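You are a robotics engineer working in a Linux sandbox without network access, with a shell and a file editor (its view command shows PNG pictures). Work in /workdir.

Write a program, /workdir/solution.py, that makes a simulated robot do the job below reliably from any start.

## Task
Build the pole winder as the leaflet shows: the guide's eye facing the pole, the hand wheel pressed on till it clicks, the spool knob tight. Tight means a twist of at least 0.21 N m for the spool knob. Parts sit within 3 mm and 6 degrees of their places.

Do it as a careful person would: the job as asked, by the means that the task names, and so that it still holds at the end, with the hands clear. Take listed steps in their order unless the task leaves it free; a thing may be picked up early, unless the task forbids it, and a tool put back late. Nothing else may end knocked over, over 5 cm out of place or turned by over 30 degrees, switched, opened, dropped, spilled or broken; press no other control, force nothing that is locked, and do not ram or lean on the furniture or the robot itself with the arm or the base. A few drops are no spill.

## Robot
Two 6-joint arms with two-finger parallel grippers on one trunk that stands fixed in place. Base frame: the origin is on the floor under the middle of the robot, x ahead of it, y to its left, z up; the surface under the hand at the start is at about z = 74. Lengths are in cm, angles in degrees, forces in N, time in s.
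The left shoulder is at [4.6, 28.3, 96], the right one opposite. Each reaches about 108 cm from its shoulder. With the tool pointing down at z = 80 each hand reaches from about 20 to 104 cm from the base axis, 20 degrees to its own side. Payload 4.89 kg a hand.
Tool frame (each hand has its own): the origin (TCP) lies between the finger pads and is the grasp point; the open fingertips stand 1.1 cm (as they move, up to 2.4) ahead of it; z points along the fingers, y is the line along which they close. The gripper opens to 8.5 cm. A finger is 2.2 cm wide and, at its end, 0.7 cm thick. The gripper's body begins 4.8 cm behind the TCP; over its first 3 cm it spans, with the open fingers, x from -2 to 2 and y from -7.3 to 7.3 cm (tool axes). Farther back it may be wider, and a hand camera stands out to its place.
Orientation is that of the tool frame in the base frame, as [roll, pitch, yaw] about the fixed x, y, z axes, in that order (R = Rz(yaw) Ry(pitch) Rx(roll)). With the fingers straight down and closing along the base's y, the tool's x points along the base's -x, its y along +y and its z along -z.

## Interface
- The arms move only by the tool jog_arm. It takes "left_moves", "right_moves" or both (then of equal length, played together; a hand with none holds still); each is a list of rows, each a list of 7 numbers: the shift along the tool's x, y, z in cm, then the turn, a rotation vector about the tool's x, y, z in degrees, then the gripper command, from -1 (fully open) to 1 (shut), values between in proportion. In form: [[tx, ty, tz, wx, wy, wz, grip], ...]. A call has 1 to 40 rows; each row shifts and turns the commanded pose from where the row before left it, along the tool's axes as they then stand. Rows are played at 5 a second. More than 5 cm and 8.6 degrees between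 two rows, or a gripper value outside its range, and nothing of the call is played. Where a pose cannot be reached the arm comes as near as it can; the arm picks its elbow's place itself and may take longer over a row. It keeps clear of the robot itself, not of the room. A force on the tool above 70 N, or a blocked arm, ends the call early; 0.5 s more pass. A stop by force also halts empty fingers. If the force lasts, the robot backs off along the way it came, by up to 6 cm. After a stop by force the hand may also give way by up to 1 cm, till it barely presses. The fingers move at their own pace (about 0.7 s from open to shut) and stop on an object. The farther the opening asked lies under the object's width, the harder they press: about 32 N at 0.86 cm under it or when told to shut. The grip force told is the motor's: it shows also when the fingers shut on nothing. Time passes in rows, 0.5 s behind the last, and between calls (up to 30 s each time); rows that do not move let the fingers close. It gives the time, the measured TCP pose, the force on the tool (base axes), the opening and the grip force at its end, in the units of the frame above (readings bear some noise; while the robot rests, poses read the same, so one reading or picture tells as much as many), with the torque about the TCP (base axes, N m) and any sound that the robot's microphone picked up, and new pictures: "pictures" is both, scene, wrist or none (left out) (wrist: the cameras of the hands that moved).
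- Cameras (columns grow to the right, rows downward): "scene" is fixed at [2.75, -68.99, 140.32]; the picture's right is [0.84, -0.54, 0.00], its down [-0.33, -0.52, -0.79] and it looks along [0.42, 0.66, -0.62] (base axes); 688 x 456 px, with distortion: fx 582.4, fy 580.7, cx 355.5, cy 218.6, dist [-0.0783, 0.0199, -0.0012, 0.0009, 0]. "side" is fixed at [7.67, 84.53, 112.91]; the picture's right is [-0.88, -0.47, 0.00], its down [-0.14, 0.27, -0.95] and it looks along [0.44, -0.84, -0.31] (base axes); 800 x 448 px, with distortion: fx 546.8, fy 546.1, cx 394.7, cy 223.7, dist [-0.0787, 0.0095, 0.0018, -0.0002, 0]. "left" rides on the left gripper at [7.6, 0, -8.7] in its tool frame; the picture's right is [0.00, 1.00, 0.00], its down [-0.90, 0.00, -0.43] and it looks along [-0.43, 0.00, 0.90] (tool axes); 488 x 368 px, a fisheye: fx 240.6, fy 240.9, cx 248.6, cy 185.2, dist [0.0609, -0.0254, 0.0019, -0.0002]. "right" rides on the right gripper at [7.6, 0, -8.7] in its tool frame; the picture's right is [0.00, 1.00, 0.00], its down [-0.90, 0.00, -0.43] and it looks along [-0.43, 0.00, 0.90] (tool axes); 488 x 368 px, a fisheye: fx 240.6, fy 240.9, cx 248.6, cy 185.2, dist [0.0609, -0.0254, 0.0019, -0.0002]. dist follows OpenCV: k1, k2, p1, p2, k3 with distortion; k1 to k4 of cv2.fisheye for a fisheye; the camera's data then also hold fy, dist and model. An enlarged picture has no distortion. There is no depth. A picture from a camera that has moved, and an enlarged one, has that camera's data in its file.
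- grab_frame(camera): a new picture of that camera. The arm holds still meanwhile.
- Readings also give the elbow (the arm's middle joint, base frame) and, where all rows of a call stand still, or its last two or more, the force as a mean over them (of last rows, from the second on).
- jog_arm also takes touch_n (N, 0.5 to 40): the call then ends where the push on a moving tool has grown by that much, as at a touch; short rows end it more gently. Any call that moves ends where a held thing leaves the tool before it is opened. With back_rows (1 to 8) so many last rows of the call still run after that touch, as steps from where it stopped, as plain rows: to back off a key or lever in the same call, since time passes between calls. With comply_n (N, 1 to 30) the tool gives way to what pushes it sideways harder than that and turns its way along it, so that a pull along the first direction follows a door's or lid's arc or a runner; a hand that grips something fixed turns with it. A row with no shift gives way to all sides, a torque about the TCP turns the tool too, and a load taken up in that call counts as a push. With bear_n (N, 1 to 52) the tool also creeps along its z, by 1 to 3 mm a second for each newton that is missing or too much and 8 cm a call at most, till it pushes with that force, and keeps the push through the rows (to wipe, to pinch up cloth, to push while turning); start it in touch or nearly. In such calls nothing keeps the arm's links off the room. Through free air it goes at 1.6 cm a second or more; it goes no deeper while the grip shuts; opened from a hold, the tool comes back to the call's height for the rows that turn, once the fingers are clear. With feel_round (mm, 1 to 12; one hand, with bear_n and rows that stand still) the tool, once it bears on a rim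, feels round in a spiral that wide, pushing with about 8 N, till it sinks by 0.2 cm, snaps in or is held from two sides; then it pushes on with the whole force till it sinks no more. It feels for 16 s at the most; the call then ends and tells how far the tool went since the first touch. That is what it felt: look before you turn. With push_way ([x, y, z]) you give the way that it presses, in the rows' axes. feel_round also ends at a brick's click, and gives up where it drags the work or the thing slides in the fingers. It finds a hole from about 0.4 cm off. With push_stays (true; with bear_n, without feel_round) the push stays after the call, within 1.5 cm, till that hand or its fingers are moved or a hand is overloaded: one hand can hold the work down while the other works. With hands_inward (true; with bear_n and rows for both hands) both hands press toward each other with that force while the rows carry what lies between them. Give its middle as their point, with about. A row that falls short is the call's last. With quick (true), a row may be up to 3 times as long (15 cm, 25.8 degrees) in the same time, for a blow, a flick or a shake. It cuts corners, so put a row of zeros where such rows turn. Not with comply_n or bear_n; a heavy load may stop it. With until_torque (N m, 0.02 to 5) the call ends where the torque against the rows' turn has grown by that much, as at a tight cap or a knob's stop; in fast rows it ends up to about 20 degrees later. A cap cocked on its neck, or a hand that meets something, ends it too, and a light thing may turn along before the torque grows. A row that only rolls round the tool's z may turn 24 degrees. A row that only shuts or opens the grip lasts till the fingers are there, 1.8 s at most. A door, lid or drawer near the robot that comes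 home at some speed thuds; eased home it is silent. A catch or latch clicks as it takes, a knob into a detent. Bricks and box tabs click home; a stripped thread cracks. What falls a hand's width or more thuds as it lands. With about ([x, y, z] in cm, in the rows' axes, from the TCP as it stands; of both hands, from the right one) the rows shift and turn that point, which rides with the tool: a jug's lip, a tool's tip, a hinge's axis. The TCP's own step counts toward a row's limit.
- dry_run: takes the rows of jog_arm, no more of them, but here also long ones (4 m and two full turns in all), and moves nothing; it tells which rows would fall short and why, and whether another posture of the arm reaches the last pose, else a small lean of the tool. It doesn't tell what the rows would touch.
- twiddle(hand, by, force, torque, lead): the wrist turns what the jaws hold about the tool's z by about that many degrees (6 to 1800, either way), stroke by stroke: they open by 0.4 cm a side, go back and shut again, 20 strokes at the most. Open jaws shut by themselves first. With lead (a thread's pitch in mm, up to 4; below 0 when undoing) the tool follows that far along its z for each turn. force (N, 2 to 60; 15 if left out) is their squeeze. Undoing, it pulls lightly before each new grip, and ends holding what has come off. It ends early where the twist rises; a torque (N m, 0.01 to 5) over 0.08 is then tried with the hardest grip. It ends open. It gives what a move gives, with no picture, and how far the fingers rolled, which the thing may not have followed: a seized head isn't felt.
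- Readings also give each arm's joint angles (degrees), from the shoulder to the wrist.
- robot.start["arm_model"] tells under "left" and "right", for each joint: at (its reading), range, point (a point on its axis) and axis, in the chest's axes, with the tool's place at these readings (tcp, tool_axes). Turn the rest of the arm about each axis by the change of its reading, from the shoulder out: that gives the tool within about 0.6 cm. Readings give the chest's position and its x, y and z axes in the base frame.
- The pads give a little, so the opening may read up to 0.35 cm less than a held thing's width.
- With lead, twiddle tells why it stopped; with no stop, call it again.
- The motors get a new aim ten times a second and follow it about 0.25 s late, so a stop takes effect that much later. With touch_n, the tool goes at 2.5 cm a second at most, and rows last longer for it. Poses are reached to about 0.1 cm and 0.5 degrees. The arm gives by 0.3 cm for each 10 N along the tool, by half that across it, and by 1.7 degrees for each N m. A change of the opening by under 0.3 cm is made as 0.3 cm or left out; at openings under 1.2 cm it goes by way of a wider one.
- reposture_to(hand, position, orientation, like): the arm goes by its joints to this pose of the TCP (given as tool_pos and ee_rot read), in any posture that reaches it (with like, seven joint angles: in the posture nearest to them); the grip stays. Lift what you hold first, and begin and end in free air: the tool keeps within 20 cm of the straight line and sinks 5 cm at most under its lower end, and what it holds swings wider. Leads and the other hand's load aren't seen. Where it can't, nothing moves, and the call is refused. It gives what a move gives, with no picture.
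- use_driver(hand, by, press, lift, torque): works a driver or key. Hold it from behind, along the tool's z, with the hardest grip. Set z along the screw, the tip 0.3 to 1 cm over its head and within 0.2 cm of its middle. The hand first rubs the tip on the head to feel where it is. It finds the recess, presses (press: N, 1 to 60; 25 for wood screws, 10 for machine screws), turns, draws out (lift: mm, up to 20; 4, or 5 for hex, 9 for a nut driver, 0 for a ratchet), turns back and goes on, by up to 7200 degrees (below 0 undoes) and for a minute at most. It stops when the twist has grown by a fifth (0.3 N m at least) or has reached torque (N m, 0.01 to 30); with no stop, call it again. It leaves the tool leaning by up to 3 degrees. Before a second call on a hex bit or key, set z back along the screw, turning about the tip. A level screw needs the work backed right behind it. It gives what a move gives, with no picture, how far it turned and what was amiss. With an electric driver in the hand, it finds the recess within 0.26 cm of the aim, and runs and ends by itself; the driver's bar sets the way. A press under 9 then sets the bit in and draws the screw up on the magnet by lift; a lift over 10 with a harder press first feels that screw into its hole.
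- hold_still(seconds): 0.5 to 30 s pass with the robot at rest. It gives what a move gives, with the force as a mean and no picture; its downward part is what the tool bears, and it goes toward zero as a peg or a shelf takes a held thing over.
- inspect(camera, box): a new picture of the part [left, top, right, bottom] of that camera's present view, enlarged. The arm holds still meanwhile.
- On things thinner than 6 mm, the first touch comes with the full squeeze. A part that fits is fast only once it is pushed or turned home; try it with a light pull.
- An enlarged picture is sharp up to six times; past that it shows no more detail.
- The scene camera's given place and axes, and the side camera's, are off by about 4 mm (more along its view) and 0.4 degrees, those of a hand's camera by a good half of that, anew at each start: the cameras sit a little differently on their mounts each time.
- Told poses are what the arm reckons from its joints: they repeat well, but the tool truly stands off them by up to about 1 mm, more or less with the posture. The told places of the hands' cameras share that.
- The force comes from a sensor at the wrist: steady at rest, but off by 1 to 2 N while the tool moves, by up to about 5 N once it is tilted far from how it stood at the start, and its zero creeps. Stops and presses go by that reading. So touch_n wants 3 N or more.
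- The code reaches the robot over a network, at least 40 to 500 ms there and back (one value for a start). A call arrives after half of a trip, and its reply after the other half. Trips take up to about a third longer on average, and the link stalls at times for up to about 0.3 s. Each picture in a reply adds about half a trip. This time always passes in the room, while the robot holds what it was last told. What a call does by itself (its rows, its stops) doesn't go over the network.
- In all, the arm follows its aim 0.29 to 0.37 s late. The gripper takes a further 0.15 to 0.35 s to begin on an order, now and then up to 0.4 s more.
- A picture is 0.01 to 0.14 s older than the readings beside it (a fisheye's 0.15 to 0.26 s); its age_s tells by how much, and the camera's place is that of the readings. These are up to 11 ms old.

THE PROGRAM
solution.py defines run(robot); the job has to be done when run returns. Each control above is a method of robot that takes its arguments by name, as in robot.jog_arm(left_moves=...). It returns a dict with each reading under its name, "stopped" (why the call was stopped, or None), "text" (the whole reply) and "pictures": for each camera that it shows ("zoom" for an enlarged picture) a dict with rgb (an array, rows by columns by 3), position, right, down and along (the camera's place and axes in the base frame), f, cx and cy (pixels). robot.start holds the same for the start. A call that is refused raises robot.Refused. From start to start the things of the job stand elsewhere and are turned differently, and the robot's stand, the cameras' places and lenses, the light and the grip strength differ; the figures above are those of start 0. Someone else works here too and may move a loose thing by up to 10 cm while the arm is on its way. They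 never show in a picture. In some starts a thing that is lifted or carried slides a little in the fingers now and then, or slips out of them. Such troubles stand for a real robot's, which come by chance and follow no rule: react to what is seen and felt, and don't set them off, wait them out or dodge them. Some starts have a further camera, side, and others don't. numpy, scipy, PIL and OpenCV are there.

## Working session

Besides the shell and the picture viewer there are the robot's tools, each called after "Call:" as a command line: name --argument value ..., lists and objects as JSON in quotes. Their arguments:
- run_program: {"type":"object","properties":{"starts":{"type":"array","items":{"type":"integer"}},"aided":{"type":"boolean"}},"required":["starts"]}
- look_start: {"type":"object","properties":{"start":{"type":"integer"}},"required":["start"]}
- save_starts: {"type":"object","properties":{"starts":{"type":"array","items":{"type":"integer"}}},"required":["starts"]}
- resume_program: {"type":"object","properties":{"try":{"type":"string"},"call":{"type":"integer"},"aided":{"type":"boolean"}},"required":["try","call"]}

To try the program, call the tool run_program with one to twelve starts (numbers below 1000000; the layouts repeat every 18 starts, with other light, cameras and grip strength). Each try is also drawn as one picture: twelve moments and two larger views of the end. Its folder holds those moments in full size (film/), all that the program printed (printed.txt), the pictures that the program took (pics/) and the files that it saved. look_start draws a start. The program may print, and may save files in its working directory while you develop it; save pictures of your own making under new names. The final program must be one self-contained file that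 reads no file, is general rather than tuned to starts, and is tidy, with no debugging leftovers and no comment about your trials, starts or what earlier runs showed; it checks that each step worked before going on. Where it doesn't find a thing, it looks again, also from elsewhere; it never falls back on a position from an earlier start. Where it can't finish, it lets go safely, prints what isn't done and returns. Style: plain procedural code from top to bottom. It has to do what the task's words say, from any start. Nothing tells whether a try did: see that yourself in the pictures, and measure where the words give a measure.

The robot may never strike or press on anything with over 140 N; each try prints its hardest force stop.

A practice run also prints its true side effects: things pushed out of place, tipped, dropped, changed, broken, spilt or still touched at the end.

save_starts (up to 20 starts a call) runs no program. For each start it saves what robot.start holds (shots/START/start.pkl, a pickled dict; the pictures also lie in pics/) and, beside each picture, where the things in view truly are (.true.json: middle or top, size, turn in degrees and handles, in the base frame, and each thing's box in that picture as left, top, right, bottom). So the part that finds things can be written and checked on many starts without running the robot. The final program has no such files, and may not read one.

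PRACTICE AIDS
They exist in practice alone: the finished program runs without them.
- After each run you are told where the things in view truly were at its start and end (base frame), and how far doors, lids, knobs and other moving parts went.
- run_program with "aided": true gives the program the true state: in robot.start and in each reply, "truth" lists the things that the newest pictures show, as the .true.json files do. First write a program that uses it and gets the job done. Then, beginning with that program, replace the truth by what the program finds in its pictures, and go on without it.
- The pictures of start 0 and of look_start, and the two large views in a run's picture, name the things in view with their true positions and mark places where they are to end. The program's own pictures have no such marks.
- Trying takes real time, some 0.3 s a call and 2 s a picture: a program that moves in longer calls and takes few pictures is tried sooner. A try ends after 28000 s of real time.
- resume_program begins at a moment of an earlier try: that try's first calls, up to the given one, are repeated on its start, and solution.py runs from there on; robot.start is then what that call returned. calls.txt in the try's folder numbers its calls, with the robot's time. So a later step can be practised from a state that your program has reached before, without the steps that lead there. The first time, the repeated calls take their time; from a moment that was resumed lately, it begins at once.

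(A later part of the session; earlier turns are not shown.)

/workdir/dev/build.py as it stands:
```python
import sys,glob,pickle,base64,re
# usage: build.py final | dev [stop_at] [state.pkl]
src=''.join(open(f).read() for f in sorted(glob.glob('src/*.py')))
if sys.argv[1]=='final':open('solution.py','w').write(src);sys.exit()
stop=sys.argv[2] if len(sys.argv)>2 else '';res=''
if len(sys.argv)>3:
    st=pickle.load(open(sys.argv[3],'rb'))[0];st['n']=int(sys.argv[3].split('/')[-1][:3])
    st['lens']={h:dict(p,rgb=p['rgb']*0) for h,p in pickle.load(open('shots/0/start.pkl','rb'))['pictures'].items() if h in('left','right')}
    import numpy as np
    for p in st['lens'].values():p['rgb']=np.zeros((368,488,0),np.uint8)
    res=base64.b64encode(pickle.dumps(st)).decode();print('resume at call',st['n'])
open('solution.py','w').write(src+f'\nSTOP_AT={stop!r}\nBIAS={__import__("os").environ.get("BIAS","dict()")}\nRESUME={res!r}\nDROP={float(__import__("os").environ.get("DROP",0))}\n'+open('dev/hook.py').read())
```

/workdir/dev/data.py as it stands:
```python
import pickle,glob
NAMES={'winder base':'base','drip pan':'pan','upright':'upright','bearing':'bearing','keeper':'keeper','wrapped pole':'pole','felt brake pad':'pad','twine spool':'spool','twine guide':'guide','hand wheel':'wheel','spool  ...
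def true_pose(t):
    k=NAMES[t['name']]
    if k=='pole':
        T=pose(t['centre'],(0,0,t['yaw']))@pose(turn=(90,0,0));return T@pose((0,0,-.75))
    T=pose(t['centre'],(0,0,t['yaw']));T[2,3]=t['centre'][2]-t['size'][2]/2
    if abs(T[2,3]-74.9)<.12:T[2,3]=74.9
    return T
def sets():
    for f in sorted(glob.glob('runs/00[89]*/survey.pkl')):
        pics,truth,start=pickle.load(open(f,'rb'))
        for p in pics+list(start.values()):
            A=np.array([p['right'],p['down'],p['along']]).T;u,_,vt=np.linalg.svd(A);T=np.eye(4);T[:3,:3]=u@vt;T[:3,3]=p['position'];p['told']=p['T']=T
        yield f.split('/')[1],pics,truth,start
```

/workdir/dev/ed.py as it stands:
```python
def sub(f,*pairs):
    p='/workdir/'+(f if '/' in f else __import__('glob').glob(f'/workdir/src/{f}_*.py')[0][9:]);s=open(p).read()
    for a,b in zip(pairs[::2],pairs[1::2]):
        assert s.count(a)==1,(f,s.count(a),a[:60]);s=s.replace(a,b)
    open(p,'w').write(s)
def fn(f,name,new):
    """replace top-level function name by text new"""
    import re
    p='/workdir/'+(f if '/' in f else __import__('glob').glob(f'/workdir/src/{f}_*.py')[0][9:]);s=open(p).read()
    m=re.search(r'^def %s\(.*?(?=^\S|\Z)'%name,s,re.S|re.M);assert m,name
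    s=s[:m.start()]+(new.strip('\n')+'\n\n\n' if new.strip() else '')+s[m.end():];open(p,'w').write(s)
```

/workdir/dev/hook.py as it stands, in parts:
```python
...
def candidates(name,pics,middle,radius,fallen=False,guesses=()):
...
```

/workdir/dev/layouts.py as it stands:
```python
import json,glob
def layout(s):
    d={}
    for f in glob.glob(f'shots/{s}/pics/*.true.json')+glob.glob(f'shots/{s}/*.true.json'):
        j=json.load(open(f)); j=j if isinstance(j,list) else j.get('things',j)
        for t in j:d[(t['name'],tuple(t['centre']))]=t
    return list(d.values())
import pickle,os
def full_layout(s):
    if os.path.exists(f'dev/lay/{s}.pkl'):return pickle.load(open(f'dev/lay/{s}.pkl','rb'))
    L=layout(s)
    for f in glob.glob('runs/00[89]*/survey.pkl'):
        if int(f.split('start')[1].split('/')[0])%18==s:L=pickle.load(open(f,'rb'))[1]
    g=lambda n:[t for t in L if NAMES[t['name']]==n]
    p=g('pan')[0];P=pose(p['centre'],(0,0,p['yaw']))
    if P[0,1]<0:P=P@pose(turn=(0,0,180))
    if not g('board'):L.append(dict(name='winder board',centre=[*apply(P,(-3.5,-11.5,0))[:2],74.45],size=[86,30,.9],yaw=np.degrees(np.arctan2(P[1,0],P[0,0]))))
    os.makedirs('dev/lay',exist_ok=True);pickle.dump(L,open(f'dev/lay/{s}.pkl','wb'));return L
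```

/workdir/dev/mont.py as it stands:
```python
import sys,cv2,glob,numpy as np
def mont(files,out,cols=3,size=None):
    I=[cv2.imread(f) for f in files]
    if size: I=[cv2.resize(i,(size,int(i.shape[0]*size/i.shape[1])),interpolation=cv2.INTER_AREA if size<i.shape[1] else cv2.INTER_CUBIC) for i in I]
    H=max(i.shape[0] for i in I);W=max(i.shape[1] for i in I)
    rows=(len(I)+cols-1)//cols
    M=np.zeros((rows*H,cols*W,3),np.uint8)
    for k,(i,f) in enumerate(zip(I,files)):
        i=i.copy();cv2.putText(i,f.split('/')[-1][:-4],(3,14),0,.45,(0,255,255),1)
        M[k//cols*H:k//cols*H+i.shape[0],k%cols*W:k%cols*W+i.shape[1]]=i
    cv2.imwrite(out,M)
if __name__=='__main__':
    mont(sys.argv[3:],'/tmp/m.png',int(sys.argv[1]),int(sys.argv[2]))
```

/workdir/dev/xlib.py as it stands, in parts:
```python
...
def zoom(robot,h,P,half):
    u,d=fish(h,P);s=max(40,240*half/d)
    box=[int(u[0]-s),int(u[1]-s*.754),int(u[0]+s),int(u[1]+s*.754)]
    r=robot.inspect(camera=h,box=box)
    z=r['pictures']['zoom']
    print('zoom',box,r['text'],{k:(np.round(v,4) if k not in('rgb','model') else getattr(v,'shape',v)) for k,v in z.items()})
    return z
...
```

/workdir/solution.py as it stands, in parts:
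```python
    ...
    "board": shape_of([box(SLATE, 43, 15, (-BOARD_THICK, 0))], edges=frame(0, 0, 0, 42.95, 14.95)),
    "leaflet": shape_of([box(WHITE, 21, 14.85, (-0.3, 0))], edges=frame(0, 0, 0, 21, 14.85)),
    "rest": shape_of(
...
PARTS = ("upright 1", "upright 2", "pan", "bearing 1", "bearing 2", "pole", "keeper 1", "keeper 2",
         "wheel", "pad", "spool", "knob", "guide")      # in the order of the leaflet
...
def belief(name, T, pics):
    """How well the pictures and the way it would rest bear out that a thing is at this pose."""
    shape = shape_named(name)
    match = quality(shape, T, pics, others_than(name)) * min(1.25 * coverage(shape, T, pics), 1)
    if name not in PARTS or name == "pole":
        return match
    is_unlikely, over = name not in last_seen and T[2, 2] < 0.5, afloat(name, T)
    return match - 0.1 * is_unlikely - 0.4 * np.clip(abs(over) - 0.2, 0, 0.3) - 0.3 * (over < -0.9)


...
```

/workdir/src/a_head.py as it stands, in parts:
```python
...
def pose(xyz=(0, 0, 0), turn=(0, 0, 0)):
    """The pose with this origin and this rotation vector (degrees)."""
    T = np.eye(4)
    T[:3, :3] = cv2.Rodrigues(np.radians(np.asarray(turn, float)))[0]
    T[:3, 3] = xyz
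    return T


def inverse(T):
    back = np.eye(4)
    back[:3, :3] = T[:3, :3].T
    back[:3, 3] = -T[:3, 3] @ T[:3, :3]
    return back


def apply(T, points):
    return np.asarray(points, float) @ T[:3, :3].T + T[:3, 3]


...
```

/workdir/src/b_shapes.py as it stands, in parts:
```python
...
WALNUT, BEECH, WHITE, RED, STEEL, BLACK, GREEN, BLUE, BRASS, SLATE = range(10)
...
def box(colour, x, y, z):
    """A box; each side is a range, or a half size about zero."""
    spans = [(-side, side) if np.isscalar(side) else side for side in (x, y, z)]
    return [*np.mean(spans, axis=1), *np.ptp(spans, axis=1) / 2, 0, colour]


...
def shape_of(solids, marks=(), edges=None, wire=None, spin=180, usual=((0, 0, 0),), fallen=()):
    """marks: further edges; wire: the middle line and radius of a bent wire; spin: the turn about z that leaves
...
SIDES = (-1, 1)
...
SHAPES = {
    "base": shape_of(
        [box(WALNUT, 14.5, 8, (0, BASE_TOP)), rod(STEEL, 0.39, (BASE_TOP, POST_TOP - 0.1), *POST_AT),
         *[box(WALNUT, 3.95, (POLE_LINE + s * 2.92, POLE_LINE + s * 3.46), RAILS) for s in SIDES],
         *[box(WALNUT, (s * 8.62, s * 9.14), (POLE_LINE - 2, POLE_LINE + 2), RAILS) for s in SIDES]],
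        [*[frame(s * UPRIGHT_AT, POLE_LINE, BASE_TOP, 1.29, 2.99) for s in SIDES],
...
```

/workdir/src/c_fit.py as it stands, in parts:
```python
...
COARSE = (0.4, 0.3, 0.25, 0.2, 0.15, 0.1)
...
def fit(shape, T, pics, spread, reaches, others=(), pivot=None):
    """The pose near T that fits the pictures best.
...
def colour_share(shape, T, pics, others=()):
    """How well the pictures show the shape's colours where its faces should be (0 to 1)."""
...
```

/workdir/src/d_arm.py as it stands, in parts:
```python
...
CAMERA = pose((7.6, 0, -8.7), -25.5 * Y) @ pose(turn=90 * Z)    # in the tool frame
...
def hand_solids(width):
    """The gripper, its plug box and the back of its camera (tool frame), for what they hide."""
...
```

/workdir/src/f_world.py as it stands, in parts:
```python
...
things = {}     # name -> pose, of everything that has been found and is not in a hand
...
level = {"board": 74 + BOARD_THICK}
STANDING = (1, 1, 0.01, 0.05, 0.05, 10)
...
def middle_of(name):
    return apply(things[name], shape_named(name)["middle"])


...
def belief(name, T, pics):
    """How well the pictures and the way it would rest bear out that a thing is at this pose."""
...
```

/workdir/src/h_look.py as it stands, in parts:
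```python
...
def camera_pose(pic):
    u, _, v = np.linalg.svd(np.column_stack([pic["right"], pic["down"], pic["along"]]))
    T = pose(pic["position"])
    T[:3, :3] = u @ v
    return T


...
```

View /tmp/m1.png

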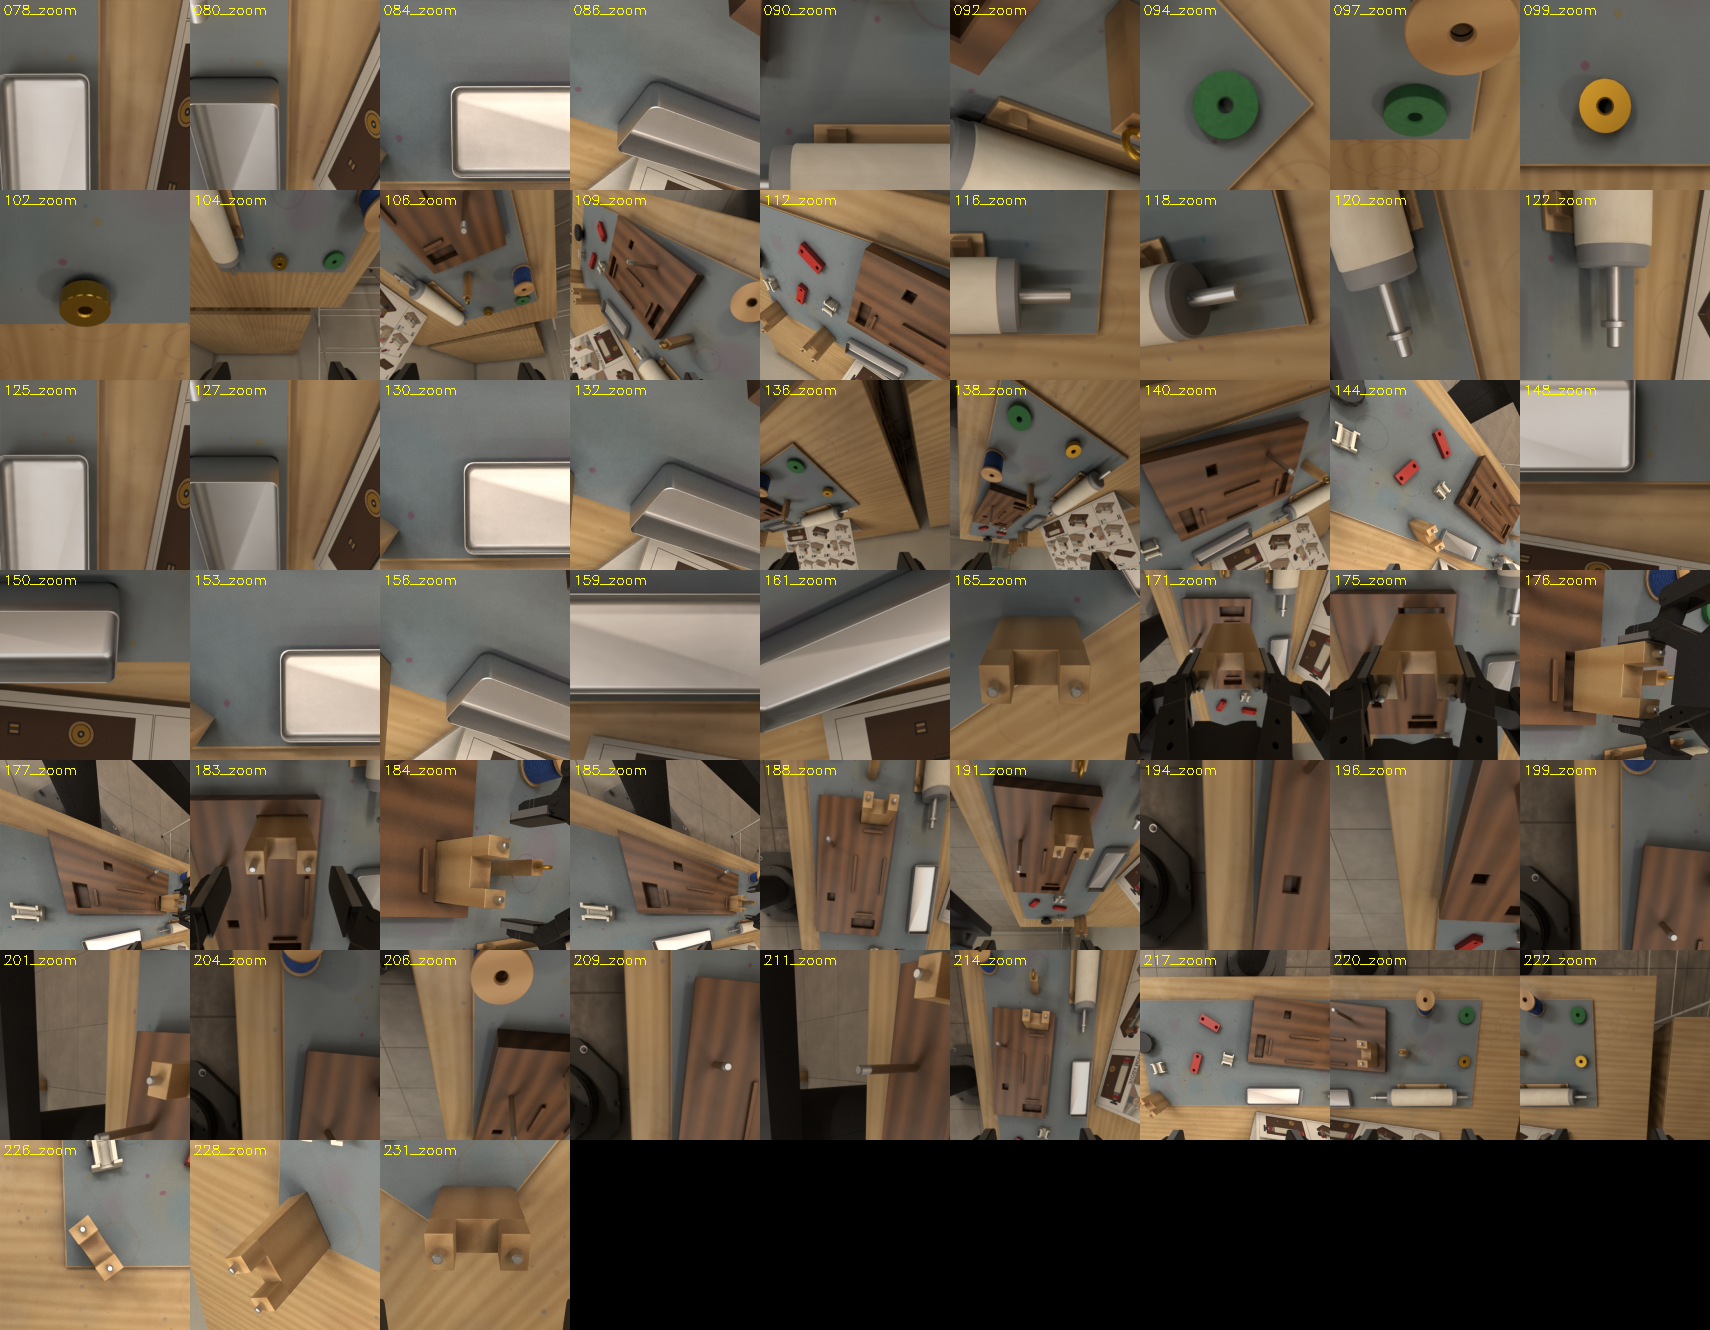

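View /tmp/m2.png

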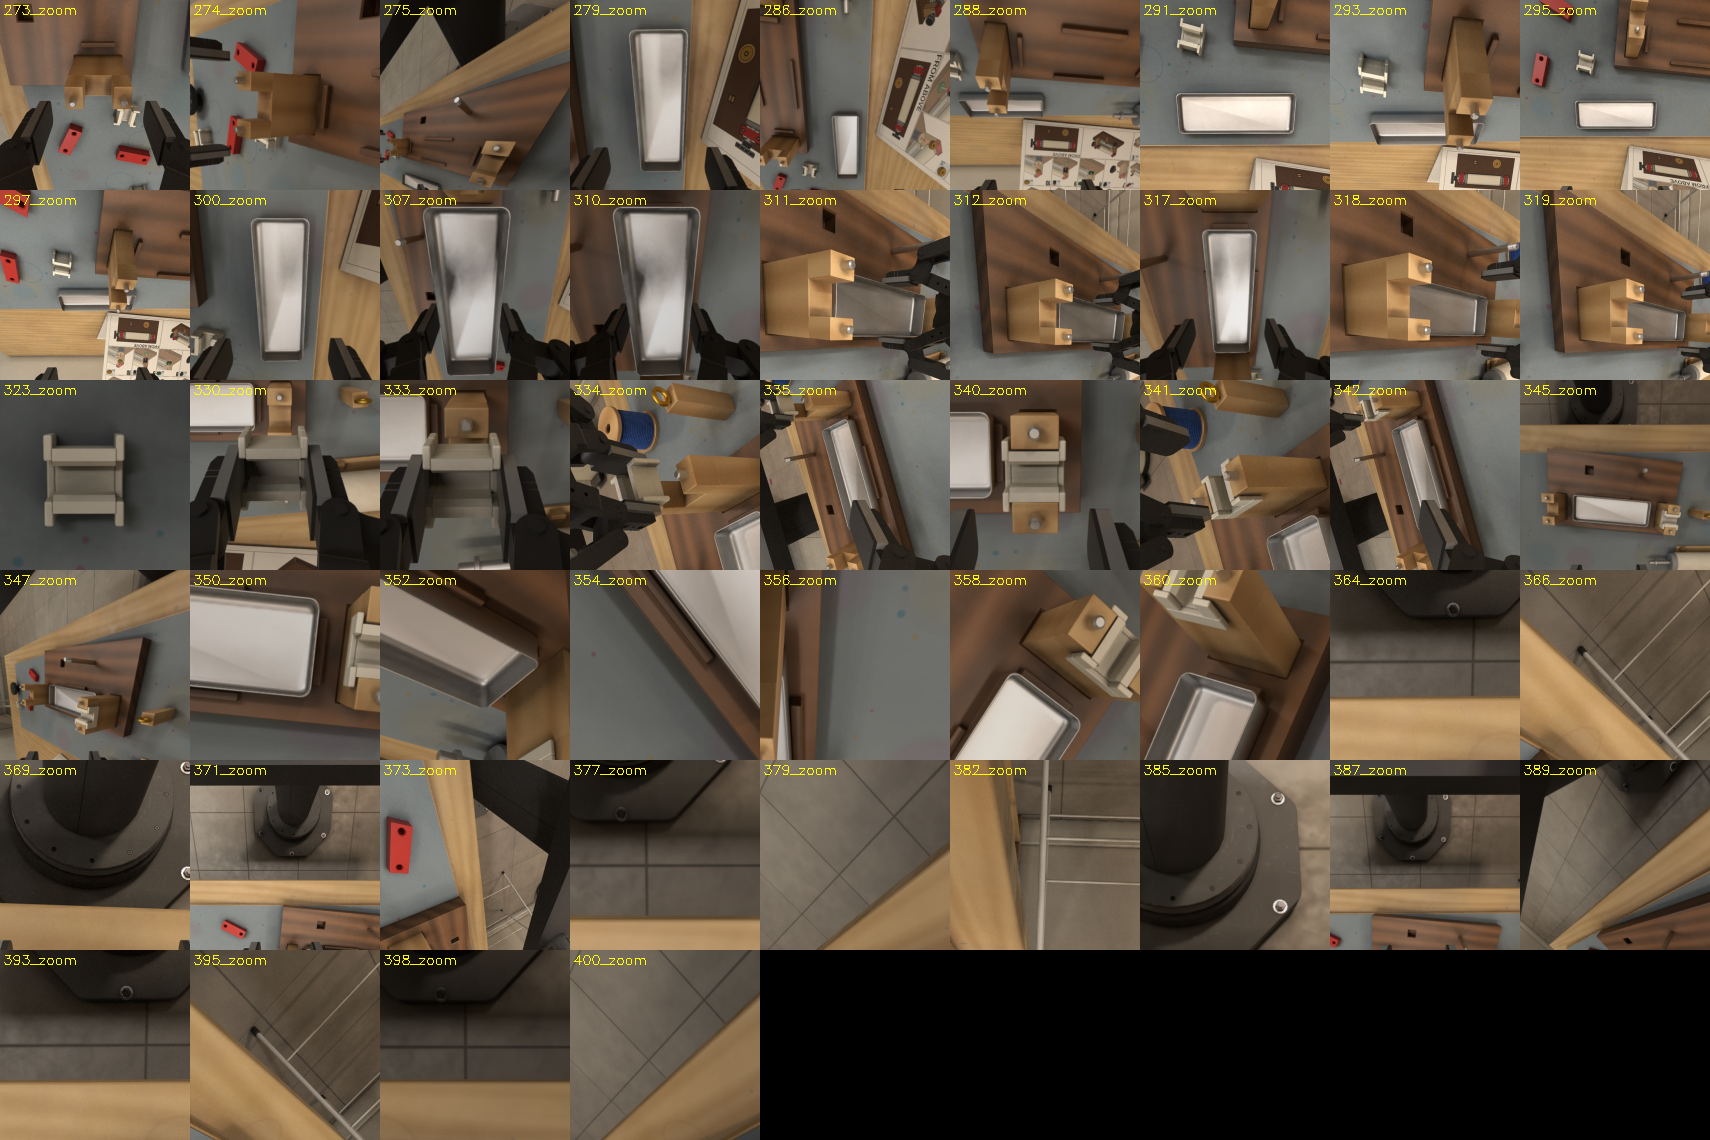

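```bash
cd /workdir && export OMP_NUM_THREADS=1; cat runs/044_start210/pics/006_zoom.json | tr -d ' \n' | cut -c1-700; echo; cat src/c_fit.py | sed -n 1,290p; python dev/mont.py 4 400 runs/044_start210/pics/{006,010,014,018,051,055,058,060}_zoom.png
```

```text
{"position":[56.01,14.01,124.88],"right":[-0.0015,1.0,0.0005],"down":[0.9538,0.0014,0.3005],"along":[0.3005,0.0009,-0.9538],"f":394.9,"cx":246.7,"cy":410.5,"age_s":0.246}

# ---------------------------------------------------------------- fitting shapes to pictures

WIDE = (0.8, 0.6, 0.45, 0.3, 0.2, 0.15, 0.1)    # how far (cm) the rounds of a fit look for edges
COARSE = (0.4, 0.3, 0.25, 0.2, 0.15, 0.1)
FINE = (0.15, 0.1, 0.08, 0.06, 0.05, 0.05)
FAINT, CONVINCING, CLEAR, SURE = 0.2, 0.35, 0.5, 0.65       # grades of the quality of a match


def project(pic, points):
    """Pixels of base-frame points in an enlarged picture; points behind the camera land far off it."""
    v = apply(inverse(pic["T"]), points).reshape(-1, 3)
    return v[:, :2] / np.maximum(v[:, 2:], 1e-3) * pic["f"] + [pic["cx"], pic["cy"]]


def rays(pic, pixels):
    return np.column_stack([(pixels - [pic["cx"], pic["cy"]]) / pic["f"], np.ones(len(pixels))]) @ pic["T"][:3, :3].T


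def in_picture(pic, pixels, margin=3):
    rows, columns = pic["rgb"].shape[:2]
    return np.all((pixels > margin) & (pixels < [columns - 1 - margin, rows - 1 - margin]), axis=-1)


def sample(image, pixels):
    """The image's values at these pixels, which may have any shape."""
    flat = pixels.reshape(-1, 2).astype(np.float32)
    flat = np.vstack([flat, np.zeros((512 - len(flat) % 512, 2), np.float32)]).reshape(-1, 512, 2)
    values = cv2.remap(image, flat, None, cv2.INTER_LINEAR, borderMode=cv2.BORDER_REPLICATE)
    values = values.reshape(-1, *image.shape[2:])[:pixels.size // 2]
    return values.reshape(*pixels.shape[:-1], *image.shape[2:])


def slopes(pic):
    """Slopes of the three colours along the columns and the rows, in units of the picture's grain."""
    if "slopes" not in pic:
        logs = cv2.GaussianBlur(np.log(pic["rgb"].astype(np.float32) + 30), (0, 0), 0.9)
        both = [cv2.Sobel(logs, cv2.CV_32F, 1, 0) / 8, cv2.Sobel(logs, cv2.CV_32F, 0, 1) / 8]
        grain = max(float(np.median(np.linalg.norm(both[0], axis=2))), 0.004)
        pic["slopes"] = [slope / grain for slope in both]
    return pic["slopes"]


def hidden(points, eye, solids):
    """Which of the points the solids hide from the eye (all in one frame)."""
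    start = points[:, None] - solids[:, :3]
    way = (eye - points)[:, None] + 1e-9
    half = solids[:, 3:6] - 0.015
    low, high = (-half - start) / way, (half - start) / way
    enter, leave = np.minimum(low, high).max(2), np.maximum(low, high).min(2)
    a = (way[..., :2] ** 2).sum(2)
    b = (start[..., :2] * way[..., :2]).sum(2)
    spread = b * b - a * ((start[..., :2] ** 2).sum(2) - half[:, 0] ** 2)
    root = np.sqrt(np.maximum(spread, 0))
    is_rod = solids[:, 6] > 0
    enter = np.where(is_rod, np.maximum(enter, (-b - root) / a), enter)
    leave = np.where(is_rod, np.minimum(leave, (-b + root) / a), leave)
    return ((leave > np.maximum(enter, 0)) & (enter < 1)).any(1)


def unblocked(pic, points, others):
    """Which base-frame points are in the picture and not behind one of the others (solids, pose) or a finger."""
    free = in_picture(pic, project(pic, points))
    for solids, T in [*others, *pic.get("fingers", [])]:
        if free.any():
            back = inverse(T)
            free[free] = ~hidden(apply(back, points[free]), apply(back, pic["T"][:3, 3]), solids)
    return free


def outline(shape, eye):
    """The shape's edge points, and the flanks of its rods and wires, that an eye at this place (own frame) sees."""
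    edges = [shape["edges"]]
    for x, y, z, radius, _, half, is_rod, _ in shape["solids"]:
        away = np.hypot(eye[0] - x, eye[1] - y)
        if is_rod and away > 1.5 * radius and half > 0.25:
            for side in SIDES:
                a = np.arctan2(eye[1] - y, eye[0] - x) + side * np.arccos(radius / away)
                foot = np.array([x + radius * np.cos(a), y + radius * np.sin(a), z])
                edges.append(line(foot - half * Z, foot + half * Z))
    if shape["wire"]:
        middle, radius = shape["wire"]
        aside = np.cross(middle[:, 3:], middle[:, :3] - eye)
        aside *= radius / np.linalg.norm(aside, axis=1, keepdims=True)
        edges += [middle + side * np.hstack([aside, 0 * aside]) for side in SIDES]
    edges = np.vstack(edges)
    edges = edges[~hidden(edges[:, :3], eye, shape["solids"])]
    sight = edges[:, :3] - eye
    return edges[np.abs((sight * edges[:, 3:]).sum(1)) < 0.96 * np.linalg.norm(sight, axis=1)]


def seen_edges(shape, T, pic, others=()):
    """The shape's edge points (own frame) that this picture should show, and their directions."""
    edges = outline(shape, apply(inverse(T), pic["T"][:3, 3]))
    edges = edges[unblocked(pic, apply(T, edges[:, :3]), others)]
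    return edges[:, :3], edges[:, 3:]


def edge_pixels(pic, points, directions, T):
    """Where edge points fall in the picture, and the unit vectors along the edges there."""
    at = project(pic, apply(T, points))
    along = project(pic, apply(T, points + 0.01 * directions)) - at
    return at, along / np.maximum(np.linalg.norm(along, axis=1, keepdims=True), 1e-9)


def match_edges(shape, T, pic, reach, others=()):
    """For each visible edge point, the picture's nearest clear edge within about reach (cm) of it."""
    if not in_picture(pic, project(pic, apply(T, shape["edges"][:, :3]))).any():
        return None
    points, directions = seen_edges(shape, T, pic, others)
    if len(points) < 5:
        return None
    at, along = edge_pixels(pic, points, directions, T)
    across = along[:, ::-1] * [-1, 1]
    scale = pic["f"] / np.linalg.norm(apply(T, points).mean(0) - pic["T"][:3, 3])
    width = max(reach * scale, 1.3)
    steps = np.arange(-np.ceil(2 * width) - 1, np.ceil(2 * width) + 2)
    span = np.array([-1, 0, 1]) * np.clip(0.06 * scale, 0.7, 3)
    grid = at[:, None, None] + steps[:, None, None] * across[:, None, None] + span[:, None] * along[:, None, None]
    gx, gy = (sample(slope, grid).mean(2) for slope in slopes(pic))
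    strength, askew = (np.linalg.norm(gx * v[:, :1, None] + gy * v[:, 1:, None], axis=2) for v in (across, along))
    before, here, after = strength[:, :-2], strength[:, 1:-1], strength[:, 2:]
    clear = np.where((here >= before) & (here > after), np.maximum(here - 1.2 - 2 * askew[:, 1:-1], 0), 0)
    shift = steps[1:-1] + 0.5 * (after - before) / np.maximum(2 * here - before - after, 1e-6)
    merit = clear / (clear + 4) * np.exp(-0.5 * np.minimum((shift / width) ** 2, 50))
    best = np.arange(len(points)), merit.argmax(1)
    shift = np.where(clear[best] > 0, shift[best], 0)
    return dict(pic=pic, points=points, across=across, goal=at + shift[:, None] * across, scale=scale, width=width,
                weight=clear[best] / (clear[best] + 3) / (1 + (1.5 * shift / width) ** 2),
                hit=np.minimum(clear[best] / 1.5, 1) * np.exp(-0.5 * (shift / width) ** 2))


def misfit(match, T):
    """The weighted distances between the shape's edge points and their matches."""
    pixels = project(match["pic"], apply(T, match["points"]))
    miss = ((pixels - match["goal"]) * match["across"]).sum(1) / match["width"]
    return 2 * np.sqrt(match["weight"]) * miss


def least_squares(residual, x, rounds=3):
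    """Gauss-Newton steps with slopes by differences."""
    for _ in range(rounds):
        r = residual(x)
        J = np.column_stack([(residual(x + 1e-3 * e) - r) / 1e-3 for e in np.eye(len(x))])
        x = x - np.linalg.solve(J.T @ J + 1e-6 * np.eye(len(x)), J.T @ r)
    return x


def matches_in(pics, shape, T, reach, others=()):
    return [match for match in (match_edges(shape, T, pic, reach, others) for pic in pics) if match]


def fit(shape, T, pics, spread, reaches, others=(), pivot=None):
    """The pose near T that fits the pictures best.

    spread: how far it may well be off along (cm) and about (degrees) the axes of pivot, which by default are the
    base axes at the shape's middle. reaches: how far each round looks for edges.
    """
    pivot = pose(apply(T, shape["middle"])) if pivot is None else pivot
    local = inverse(pivot) @ T
    spread = np.asarray(spread, float)
    change = np.zeros(6)

    def moved(x):
        return pivot @ pose(x[:3] * spread[:3], x[3:] * spread[3:]) @ local

    for reach in reaches:
        matches = matches_in(pics, shape, moved(change), reach, others)
        change = least_squares(lambda x: np.concatenate([x] + [misfit(m, moved(x)) for m in matches]), change, 1)
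    return moved(change)


def colour_share(shape, T, pics, others=()):
    """How well the pictures show the shape's colours where its faces should be (0 to 1)."""
    shares = [[]]
    for pic in pics:
        spots = shape["skin"][in_picture(pic, project(pic, apply(T, shape["skin"][:, :3])))]
        spots = spots[~hidden(spots[:, :3], apply(inverse(T), pic["T"][:3, 3]), shape["solids"])]
        spots = spots[unblocked(pic, apply(T, spots[:, :3]), others)]
        if len(spots):
            if "soft" not in pic:
                pic["soft"] = np.log(cv2.GaussianBlur(pic["rgb"].astype(np.float32), (0, 0), 1.0) + 10)
            red, green, blue = sample(pic["soft"], project(pic, apply(T, spots[:, :3]))).T
            seen = np.column_stack([red - green, blue - green, (red + green + blue) / 3])
            low, high = COLOURS[spots[:, 3].astype(int)].transpose(2, 0, 1)
            shares.append(np.exp(-(((seen - np.clip(seen, low, high)) / [0.06, 0.06, 0.2]) ** 2).sum(1)))
    shares = np.concatenate(shares)
    return shares.mean() if len(shares) else 0.0


def quality(shape, T, pics, others=(), reach=0.08):
    """How well the pictures bear out this pose, by edges and colours (0 to 1)."""
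    hits = np.concatenate([[]] + [m["hit"] for m in matches_in(pics, shape, T, reach, others)])
    return hits.sum() / (len(hits) + 6) * min(1.0, 0.15 + 1.1 * colour_share(shape, T, pics, others))


def likeliest(shape, poses, pics, others, count):
    """So many of the poses: those that, roughly, match the pictures best."""
    return sorted(poses, key=lambda T: -quality(shape, T, pics, others, 0.25))[:count]


def best_fit(shape, starts, pics, spread, others, pivot=None):
    """The best of the fits from these starts, and its quality; the first start is preferred among equals."""
    fits = [fit(shape, T, pics, spread, COARSE + FINE, others, pivot) for T in starts]
    matches = [quality(shape, T, pics, others) for T in fits]
    k = np.argmax(matches + 0.03 * np.eye(len(fits))[0])
    return fits[k], matches[k]


# ---------------------------------------------------------------- searching pictures for a shape

BINS = 12


def edge_rays(pic):
    """Rays through the picture's edge pixels, rays a little way along each edge, and the edges' strengths."""
    if "edges" not in pic:
        gx, gy = slopes(pic)
        strongest = (gx ** 2 + gy ** 2).argmax(2)[..., None]
        gx, gy = (np.take_along_axis(g, strongest, 2)[..., 0] for g in (gx, gy))
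        thin = cv2.Canny(*((50 * g).clip(-3e4, 3e4).astype(np.int16) for g in (gx, gy)), 80, 160, L2gradient=True)
        rows, columns = np.nonzero(thin)
        along = np.column_stack([-gy[rows, columns], gx[rows, columns]])
        strength = np.linalg.norm(along, axis=1)
        pic["edges"] = np.column_stack([columns, rows]), along / strength[:, None], strength / (strength + 2)
    pixels, along, strength = pic["edges"]
    return rays(pic, pixels), rays(pic, pixels + along), strength


def edge_map(pics, height, corner, cells, cell):
    """The pictures' edges as they would lie on a level plane: a grid for each direction of edge."""
    grids = np.zeros((BINS, *cells), np.uint8)
    for pic in pics:
        first, second, strength = edge_rays(pic)
        eye = pic["T"][:3, 3]
        a, b = (eye[:2] + ray[:, :2] * (height - eye[2]) / np.minimum(ray[:, 2:], -1e-3) for ray in (first, second))
        at = np.round((a - corner) / cell).astype(int)
        way = np.round(np.arctan2(*(b - a).T[::-1]) * BINS / np.pi).astype(int) % BINS
        inside = np.all((at >= 0) & (at < cells), axis=1)
        np.maximum.at(grids, (way[inside], *at[inside].T), (200 * strength[inside]).astype(np.uint8))
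    grids = np.maximum(grids, np.maximum(np.roll(grids, 1, 0), np.roll(grids, -1, 0)) // 4 * 3)
    return np.array([np.maximum(grid, cv2.dilate(grid, np.ones((3, 3), np.uint8)) // 4 * 3) for grid in grids])


def resting(shape, turn, floor):
    """The shape turned so, with its middle over the origin and its lowest point on the floor."""
    T = pose(turn=turn)
    middle = apply(T, shape["middle"])
    return shifted(T, (-middle[0], -middle[1], floor - apply(T, shape["edges"][:, :3])[:, 2].min()))


def scan(shape, lying, pics, middle, radius):
    """Likely poses within radius of middle, the best first, among all turns and shifts of lying on its level."""
    edges = outline(shape, apply(inverse(lying), (0, 0, 1e3)))
    edges = edges[::1 + len(edges) // 130]
    points, ways = apply(lying, edges[:, :3]), edges[:, 3:] @ lying[:3, :3].T
    extent = np.linalg.norm(points[:, :2], axis=1).max()
    cell = max(extent / 45, 0.12, np.max(radius) / 250)
    margin = int(extent / cell) + 2
    size = (2 * np.ones(2) * radius / cell).astype(int) + 1
    corner = np.asarray(middle[:2]) - radius
    levels = np.round(points[:, 2] / (3 * cell)) * 3 * cell
    maps = {z: edge_map(pics, z, corner - margin * cell, size + 2 * margin, cell) for z in set(levels)}
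    span = shape["spin"] if abs(lying[2, 2]) > 0.99 else 360
    yaws = np.linspace(0, span, int(span / min(12, 110 * cell / extent)) + 1, endpoint=False)
    best, best_yaw, clutter = np.zeros(size, np.uint16), np.zeros(size), np.zeros(size, np.float32)
    for yaw in yaws:
        turn = pose(turn=yaw * Z)
        at = np.round(apply(turn, points)[:, :2] / cell).astype(int) + margin
        bins = np.round(np.arctan2(*apply(turn, ways).T[1::-1]) * BINS / np.pi).astype(int) % BINS
        total = np.zeros(size, np.uint16)
        for z, way, (i, j) in zip(levels, bins, at):
            total += maps[z][way, i:i + size[0], j:j + size[1]]
        best_yaw[total > best] = yaw
        best = np.maximum(best, total)
        clutter += total
    merit = best - 0.5 * cv2.blur(clutter / len(yaws), (int(3 / cell),) * 2)
    apart = 2 * int(max(0.5, extent / 8) / cell) + 1
    peaks = np.argwhere((best == cv2.dilate(best, np.ones((apart, apart), np.uint8))) & (best > 40 * len(points)))
    for peak in peaks[np.argsort(-merit[tuple(peaks.T)])]:
        yield pose((*(corner + peak * cell), 0), best_yaw[tuple(peak)] * Z) @ lying
```

View /tmp/m.png

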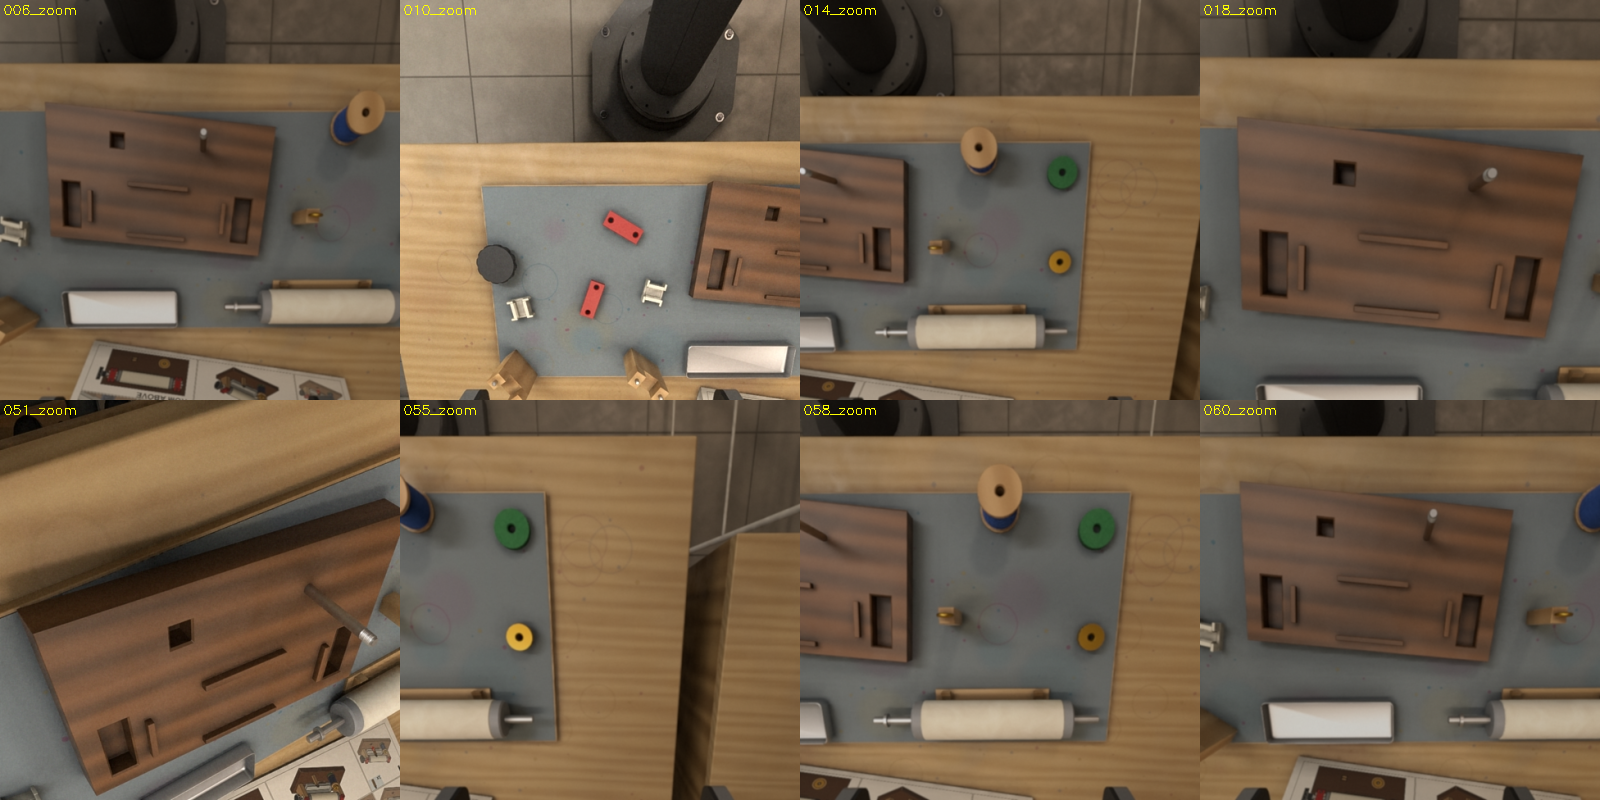

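```bash
cd /workdir && export OMP_NUM_THREADS=1; cat > dev/t_board.py <<'EOF'
exec(open('dev/off.py').read())
import json
exec(open('dev/data.py').read());exec(open('dev/layouts.py').read())
def load(f):
    p=json.load(open(f[:-4]+'.json'));p['rgb']=np.ascontiguousarray(cv2.imread(f)[...,::-1]);p['T']=camera_pose(p)
    p['fingers']=[(hand_solids(8.5),p['T']@inverse(CAMERA)@pose(turn=0*Z))][:0];return p
def case(d):
    s=int(d.split('start')[1]);L=full_layout(s%18);things.clear();level['board']=74.9
    tr={NAMES[t['name']]:t for t in L}
    things['base']=true_pose(tr['base']);B=true_pose(tr['board']);B[2,3]=74.9
    fs=sorted(glob.glob(d+'/pics/*zoom.png'))[:9];pics=[]
    for f in fs:
        p=load(f)
        if len(pics)>=3 and p['T'][2,3]<118:break
        pics.append(p)
    return B,pics
if __name__=='__main__':
  for d in sys.argv[1:]:
    B,pics=case(d);t=time.time();c=candidates('board',pics,middle_of('base'),40)
    print(d[5:],len(pics),' | '.join('%.2f %s'%(q,apply(inverse(B),T[:3,3])[:2].round(1)) for q,T in c[:4]),'true %.2f'%belief('board',fit(SHAPES['board'],B,pics,STANDING,COARSE),pics),'%.0fs'%(time.time()-t),flush=True)
EOF
python dev/t_board.py runs/044_*
```

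```text
044_start206 3 0.63 [-0.3 -0.2] | 0.47 [-28.5   0. ] | 0.45 [-21.2  -0. ] | 0.37 [29.3 -0.5] true 0.66 0s
044_start207 3 0.72 [ 0.2 -0.3] | 0.54 [27.9 -0.3] | 0.47 [-9.2 -0.2] | 0.44 [39.  -0.3] true 0.70 0s
044_start208 3 0.77 [-0.4 -0.1] | 0.57 [-28.5  -0.1] | 0.54 [-16.1   0. ] | 0.48 [29.8 -0.1] true 0.77 0s
044_start209 3 0.62 [-0.2 -0.2] | 0.40 [23.6  0. ] | 0.38 [-14.1  -0.4] | 0.25 [-29.4  -6.1] true 0.65 0s
044_start210 3 0.62 [0.8 0.3] | 0.60 [-15.8   0.4] | 0.49 [25.7  0.3] | 0.43 [-29.3   0.4] true 0.62 0s
044_start211 3 0.66 [ 0.1 -0.3] | 0.46 [27.3  0. ] | 0.18 [ 1.3 31.9] | 0.16 [-10.7  -8.1] true 0.70 0s
044_start212 3 0.73 [-0.2  0.1] | 0.41 [27.8  0.6] | 0.31 [15.   0.5] | 0.30 [-29.3  -5.1] true 0.74 0s
044_start213 3 0.62 [ 0.3 -0.1] | 0.38 [38.6  0.8] | 0.32 [23.3  0.6] | 0.29 [ 12.2 -28.4] true 0.60 0s
044_start214 5 0.50 [-0.1  0.2] | 0.39 [22.9  0.1] | 0.38 [-17.5  -0.1] | 0.27 [-31.4   0.2] true 0.52 1s
044_start215 7 0.63 [-0.2  0.5] | 0.42 [-21.4   0.5] | 0.29 [16.4 -4.7] | 0.23 [-16.1  -4.7] true 0.63 1s
```

```bash
cd /workdir && export OMP_NUM_THREADS=1; cat > /tmp/t5.py <<'EOF'
src=open('dev/t_board.py').read().split("if __name__")[0];exec(src)
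ENDS=shape_of([box(SLATE,(s*44,s*48),13,(-0.1,0)) for s in SIDES])
INS=shape_of([box(SLATE,(s*38,s*42),13,(-0.1,0)) for s in SIDES])
out=[]
for d in sorted(glob.glob('runs/0[2-4]*_start*'))[int(sys.argv[1])::2]:
    try:B,pics=case(d)
    except Exception as e:continue
    if len(pics)<3 or not glob.glob(d+'/pics/00[4-9]_zoom.png') or pics[0]['T'][2,3]<118:continue
    c=candidates('board',pics,middle_of('base'),40)
    rows=[(np.linalg.norm(apply(inverse(B),T[:3,3])[:2]),q,colour_share(SHAPES['board'],T,pics),colour_share(ENDS,T,pics),colour_share(INS,T,pics)) for q,T in c]
    out.append((d,rows))
pickle.dump(out,open('/tmp/b%s.pkl'%sys.argv[1],'wb'))
EOF
(timeout 300 python /tmp/t5.py 0 &) ; timeout 300 python /tmp/t5.py 1; sleep 8; cat > /tmp/t6.py <<'EOF'
import pickle,numpy as np
o=pickle.load(open('/tmp/b0.pkl','rb'))+pickle.load(open('/tmp/b1.pkl','rb'));print(len(o))
for name,f in dict(now=lambda r:r[1],col=lambda r:r[1]+r[2],ends=lambda r:r[1]*(1-r[3]),both=lambda r:r[1]-0.5*r[3],ins=lambda r:r[1]+0.5*(r[4]-r[3])).items():
    m=[];t=[]
    for d,rows in o:
        a=[f(r) for r in rows if r[0]<2.5];b=[f(r) for r in rows if r[0]>=2.5]
        if not a:
            if name=='now':print('no true',d,np.round(rows[:3],2).tolist())
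            continue
        m.append((round(max(a)-max(b+[0]),2),d[5:]));t.append(max(a))
    print(name,[(float(a),b) for a,b in sorted(m)[:7]],'true score min/median',np.round([min(t),np.median(t)],2))
print('ends share for true',np.round(np.percentile([r[3] for d,rows in o for r in rows if r[0]<2.5],[50,90,100]),2))
EOF
python /tmp/t6.py
```

```text
117
no true runs/021_start72 [[4.66, 0.74, 0.59, 0.0, 0.86], [27.81, 0.36, 0.49, 0.72, 0.9], [19.17, 0.34, 0.52, 0.86, 0.85]]
no true runs/022_start90 [[4.99, 0.7, 0.62, 0.0, 0.85], [18.74, 0.28, 0.49, 0.71, 0.86], [33.24, 0.25, 0.54, 0.83, 0.31]]
no true runs/023_start108 [[4.57, 0.74, 0.63, 0.0, 0.85], [11.73, 0.52, 0.57, 0.8, 0.65], [28.06, 0.52, 0.53, 0.73, 0.88]]
no true runs/027_start162 [[4.85, 0.72, 0.63, 0.0, 0.86], [19.13, 0.46, 0.52, 0.91, 0.87], [31.46, 0.21, 0.49, 0.76, 0.06]]
no true runs/030_start180 [[5.01, 0.63, 0.63, 0.0, 0.87], [27.9, 0.44, 0.51, 0.73, 0.92], [33.09, 0.29, 0.47, 0.8, 0.38]]
no true runs/039_start198 [[4.82, 0.69, 0.62, 0.0, 0.86], [23.43, 0.49, 0.51, 0.98, 0.36], [31.57, 0.2, 0.48, 0.77, 0.04]]
no true runs/043_start198 [[4.75, 0.67, 0.63, 0.0, 0.86], [23.44, 0.5, 0.52, 0.98, 0.36], [13.69, 0.44, 0.62, 0.55, 0.47]]
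now [(-0.0, '021_start84'), (0.01, '023_start110'), (0.02, '044_start210'), (0.05, '043_start201'), (0.06, '032_start183'), (0.06, '039_start201'), (0.08, '028_start164')] true score min/median [0.38 0.64]
col [(0.04, '023_start110'), (0.05, '021_start84'), (0.07, '044_start210'), (0.09, '026_start158'), (0.09, '027_start165'), (0.1, '028_start164'), (0.11, '020_start57')] true score min/median [0.93 1.25]
ends [(0.2, '027_start167'), (0.23, '022_start95'), (0.23, '026_start152'), (0.24, '024_start129'), (0.25, '032_start183'), (0.26, '039_start205'), (0.27, '039_start201')] true score min/median [0.35 0.63]
both [(0.2, '027_start167'), (0.23, '026_start152'), (0.24, '022_start95'), (0.24, '024_start129'), (0.26, '032_start183'), (0.27, '039_start205'), (0.28, '023_start111')] true score min/median [0.34 0.63]
ins [(0.19, '024_start129'), (0.24, '032_start183'), (0.25, '026_start152'), (0.27, '023_start111'), (0.29, '027_start167'), (0.3, '022_start95'), (0.32, '022_start105')] true score min/median [0.76 1.07]
ends share for true [0.   0.03 0.07]
```

```bash
cd /workdir && export OMP_NUM_THREADS=1; cat > /tmp/e4.py <<'EOF'
exec(open('dev/ed.py').read())
sub('b','''    "leaflet": shape_of(''','''    "longer board": shape_of([box(SLATE, (s * 44, s * 48), 13, (-0.1, 0)) for s in SIDES]),     # just past the ends
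    "leaflet": shape_of(''')
sub('f','''    if name not in PARTS or name == "pole":
        return match
''','''    if name == "board":
        return match * (1 - 0.7 * colour_share(SHAPES["longer board"], T, pics))
    if name not in PARTS or name == "pole":
        return match
''')
EOF
python /tmp/e4.py; python dev/t_board.py runs/044_start21[045] runs/021_start84 runs/023_start110 runs/043_start201 runs/032_start183 runs/027_start167 runs/026_start152; python dev/build.py final && python dev/lint.py; cp solution.py keep/final_d.py; md5sum solution.py; diff keep/final_c.py solution.py
```

```text
044_start210 3 0.62 [0.8 0.3] | 0.24 [-15.8   0.4] | 0.20 [25.7  0.3] | 0.16 [ 34.2 -12.5] true 0.61 0s
044_start214 5 0.49 [-0.1  0.2] | 0.19 [-17.5  -0.1] | 0.17 [22.9  0.1] | 0.08 [-31.4   0.2] true 0.51 0s
044_start215 7 0.63 [-0.2  0.5] | 0.17 [-21.4   0.5] | 0.15 [16.4 -4.7] | 0.14 [-16.1  -4.7] true 0.63 1s
021_start84 3 0.58 [ 0.  -0.3] | 0.25 [-16.5   0.2] | 0.14 [25.9 -0.2] | 0.12 [-2.9 23.7] true 0.66 0s
023_start110 3 0.46 [-0.2  0.1] | 0.21 [15.3  0.2] | 0.14 [27.7  0.2] | 0.13 [-15.9   0.8] true 0.68 0s
043_start201 6 0.36 [ 0.2 -0.2] | 0.13 [-28.6  -5.4] | 0.13 [18.3 -0.2] | 0.10 [-14.5  -5.8] true 0.48 1s
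032_start183 6 0.39 [ 0.3 -0.1] | 0.14 [-27.6   0.2] | 0.13 [11.4 28. ] | 0.13 [18.3 -0.2] true 0.51 1s
027_start167 3 0.57 [-0.1 -0.1] | 0.37 [-0.2 -7.5] | 0.15 [-26.5   0.4] | 0.10 [28.9 -0.7] true 0.53 0s
026_start152 3 0.58 [ 0.1 -0.3] | 0.35 [ -0.2 -28.6] | 0.15 [-14.6  -0.4] | 0.14 [-28.2  -0.8] true 0.60 0s
unused top ['run']
dup []
long [] 1939
[]
4bb585a8af8ea7d375a1a4917045ffb6  solution.py
216a217
>     "longer board": shape_of([box(SLATE, (s * 44, s * 48), 13, (-0.1, 0)) for s in SIDES]),     # just past the ends
795a797,798
>     if name == "board":
>         return match * (1 - 0.7 * colour_share(SHAPES["longer board"], T, pics))
```

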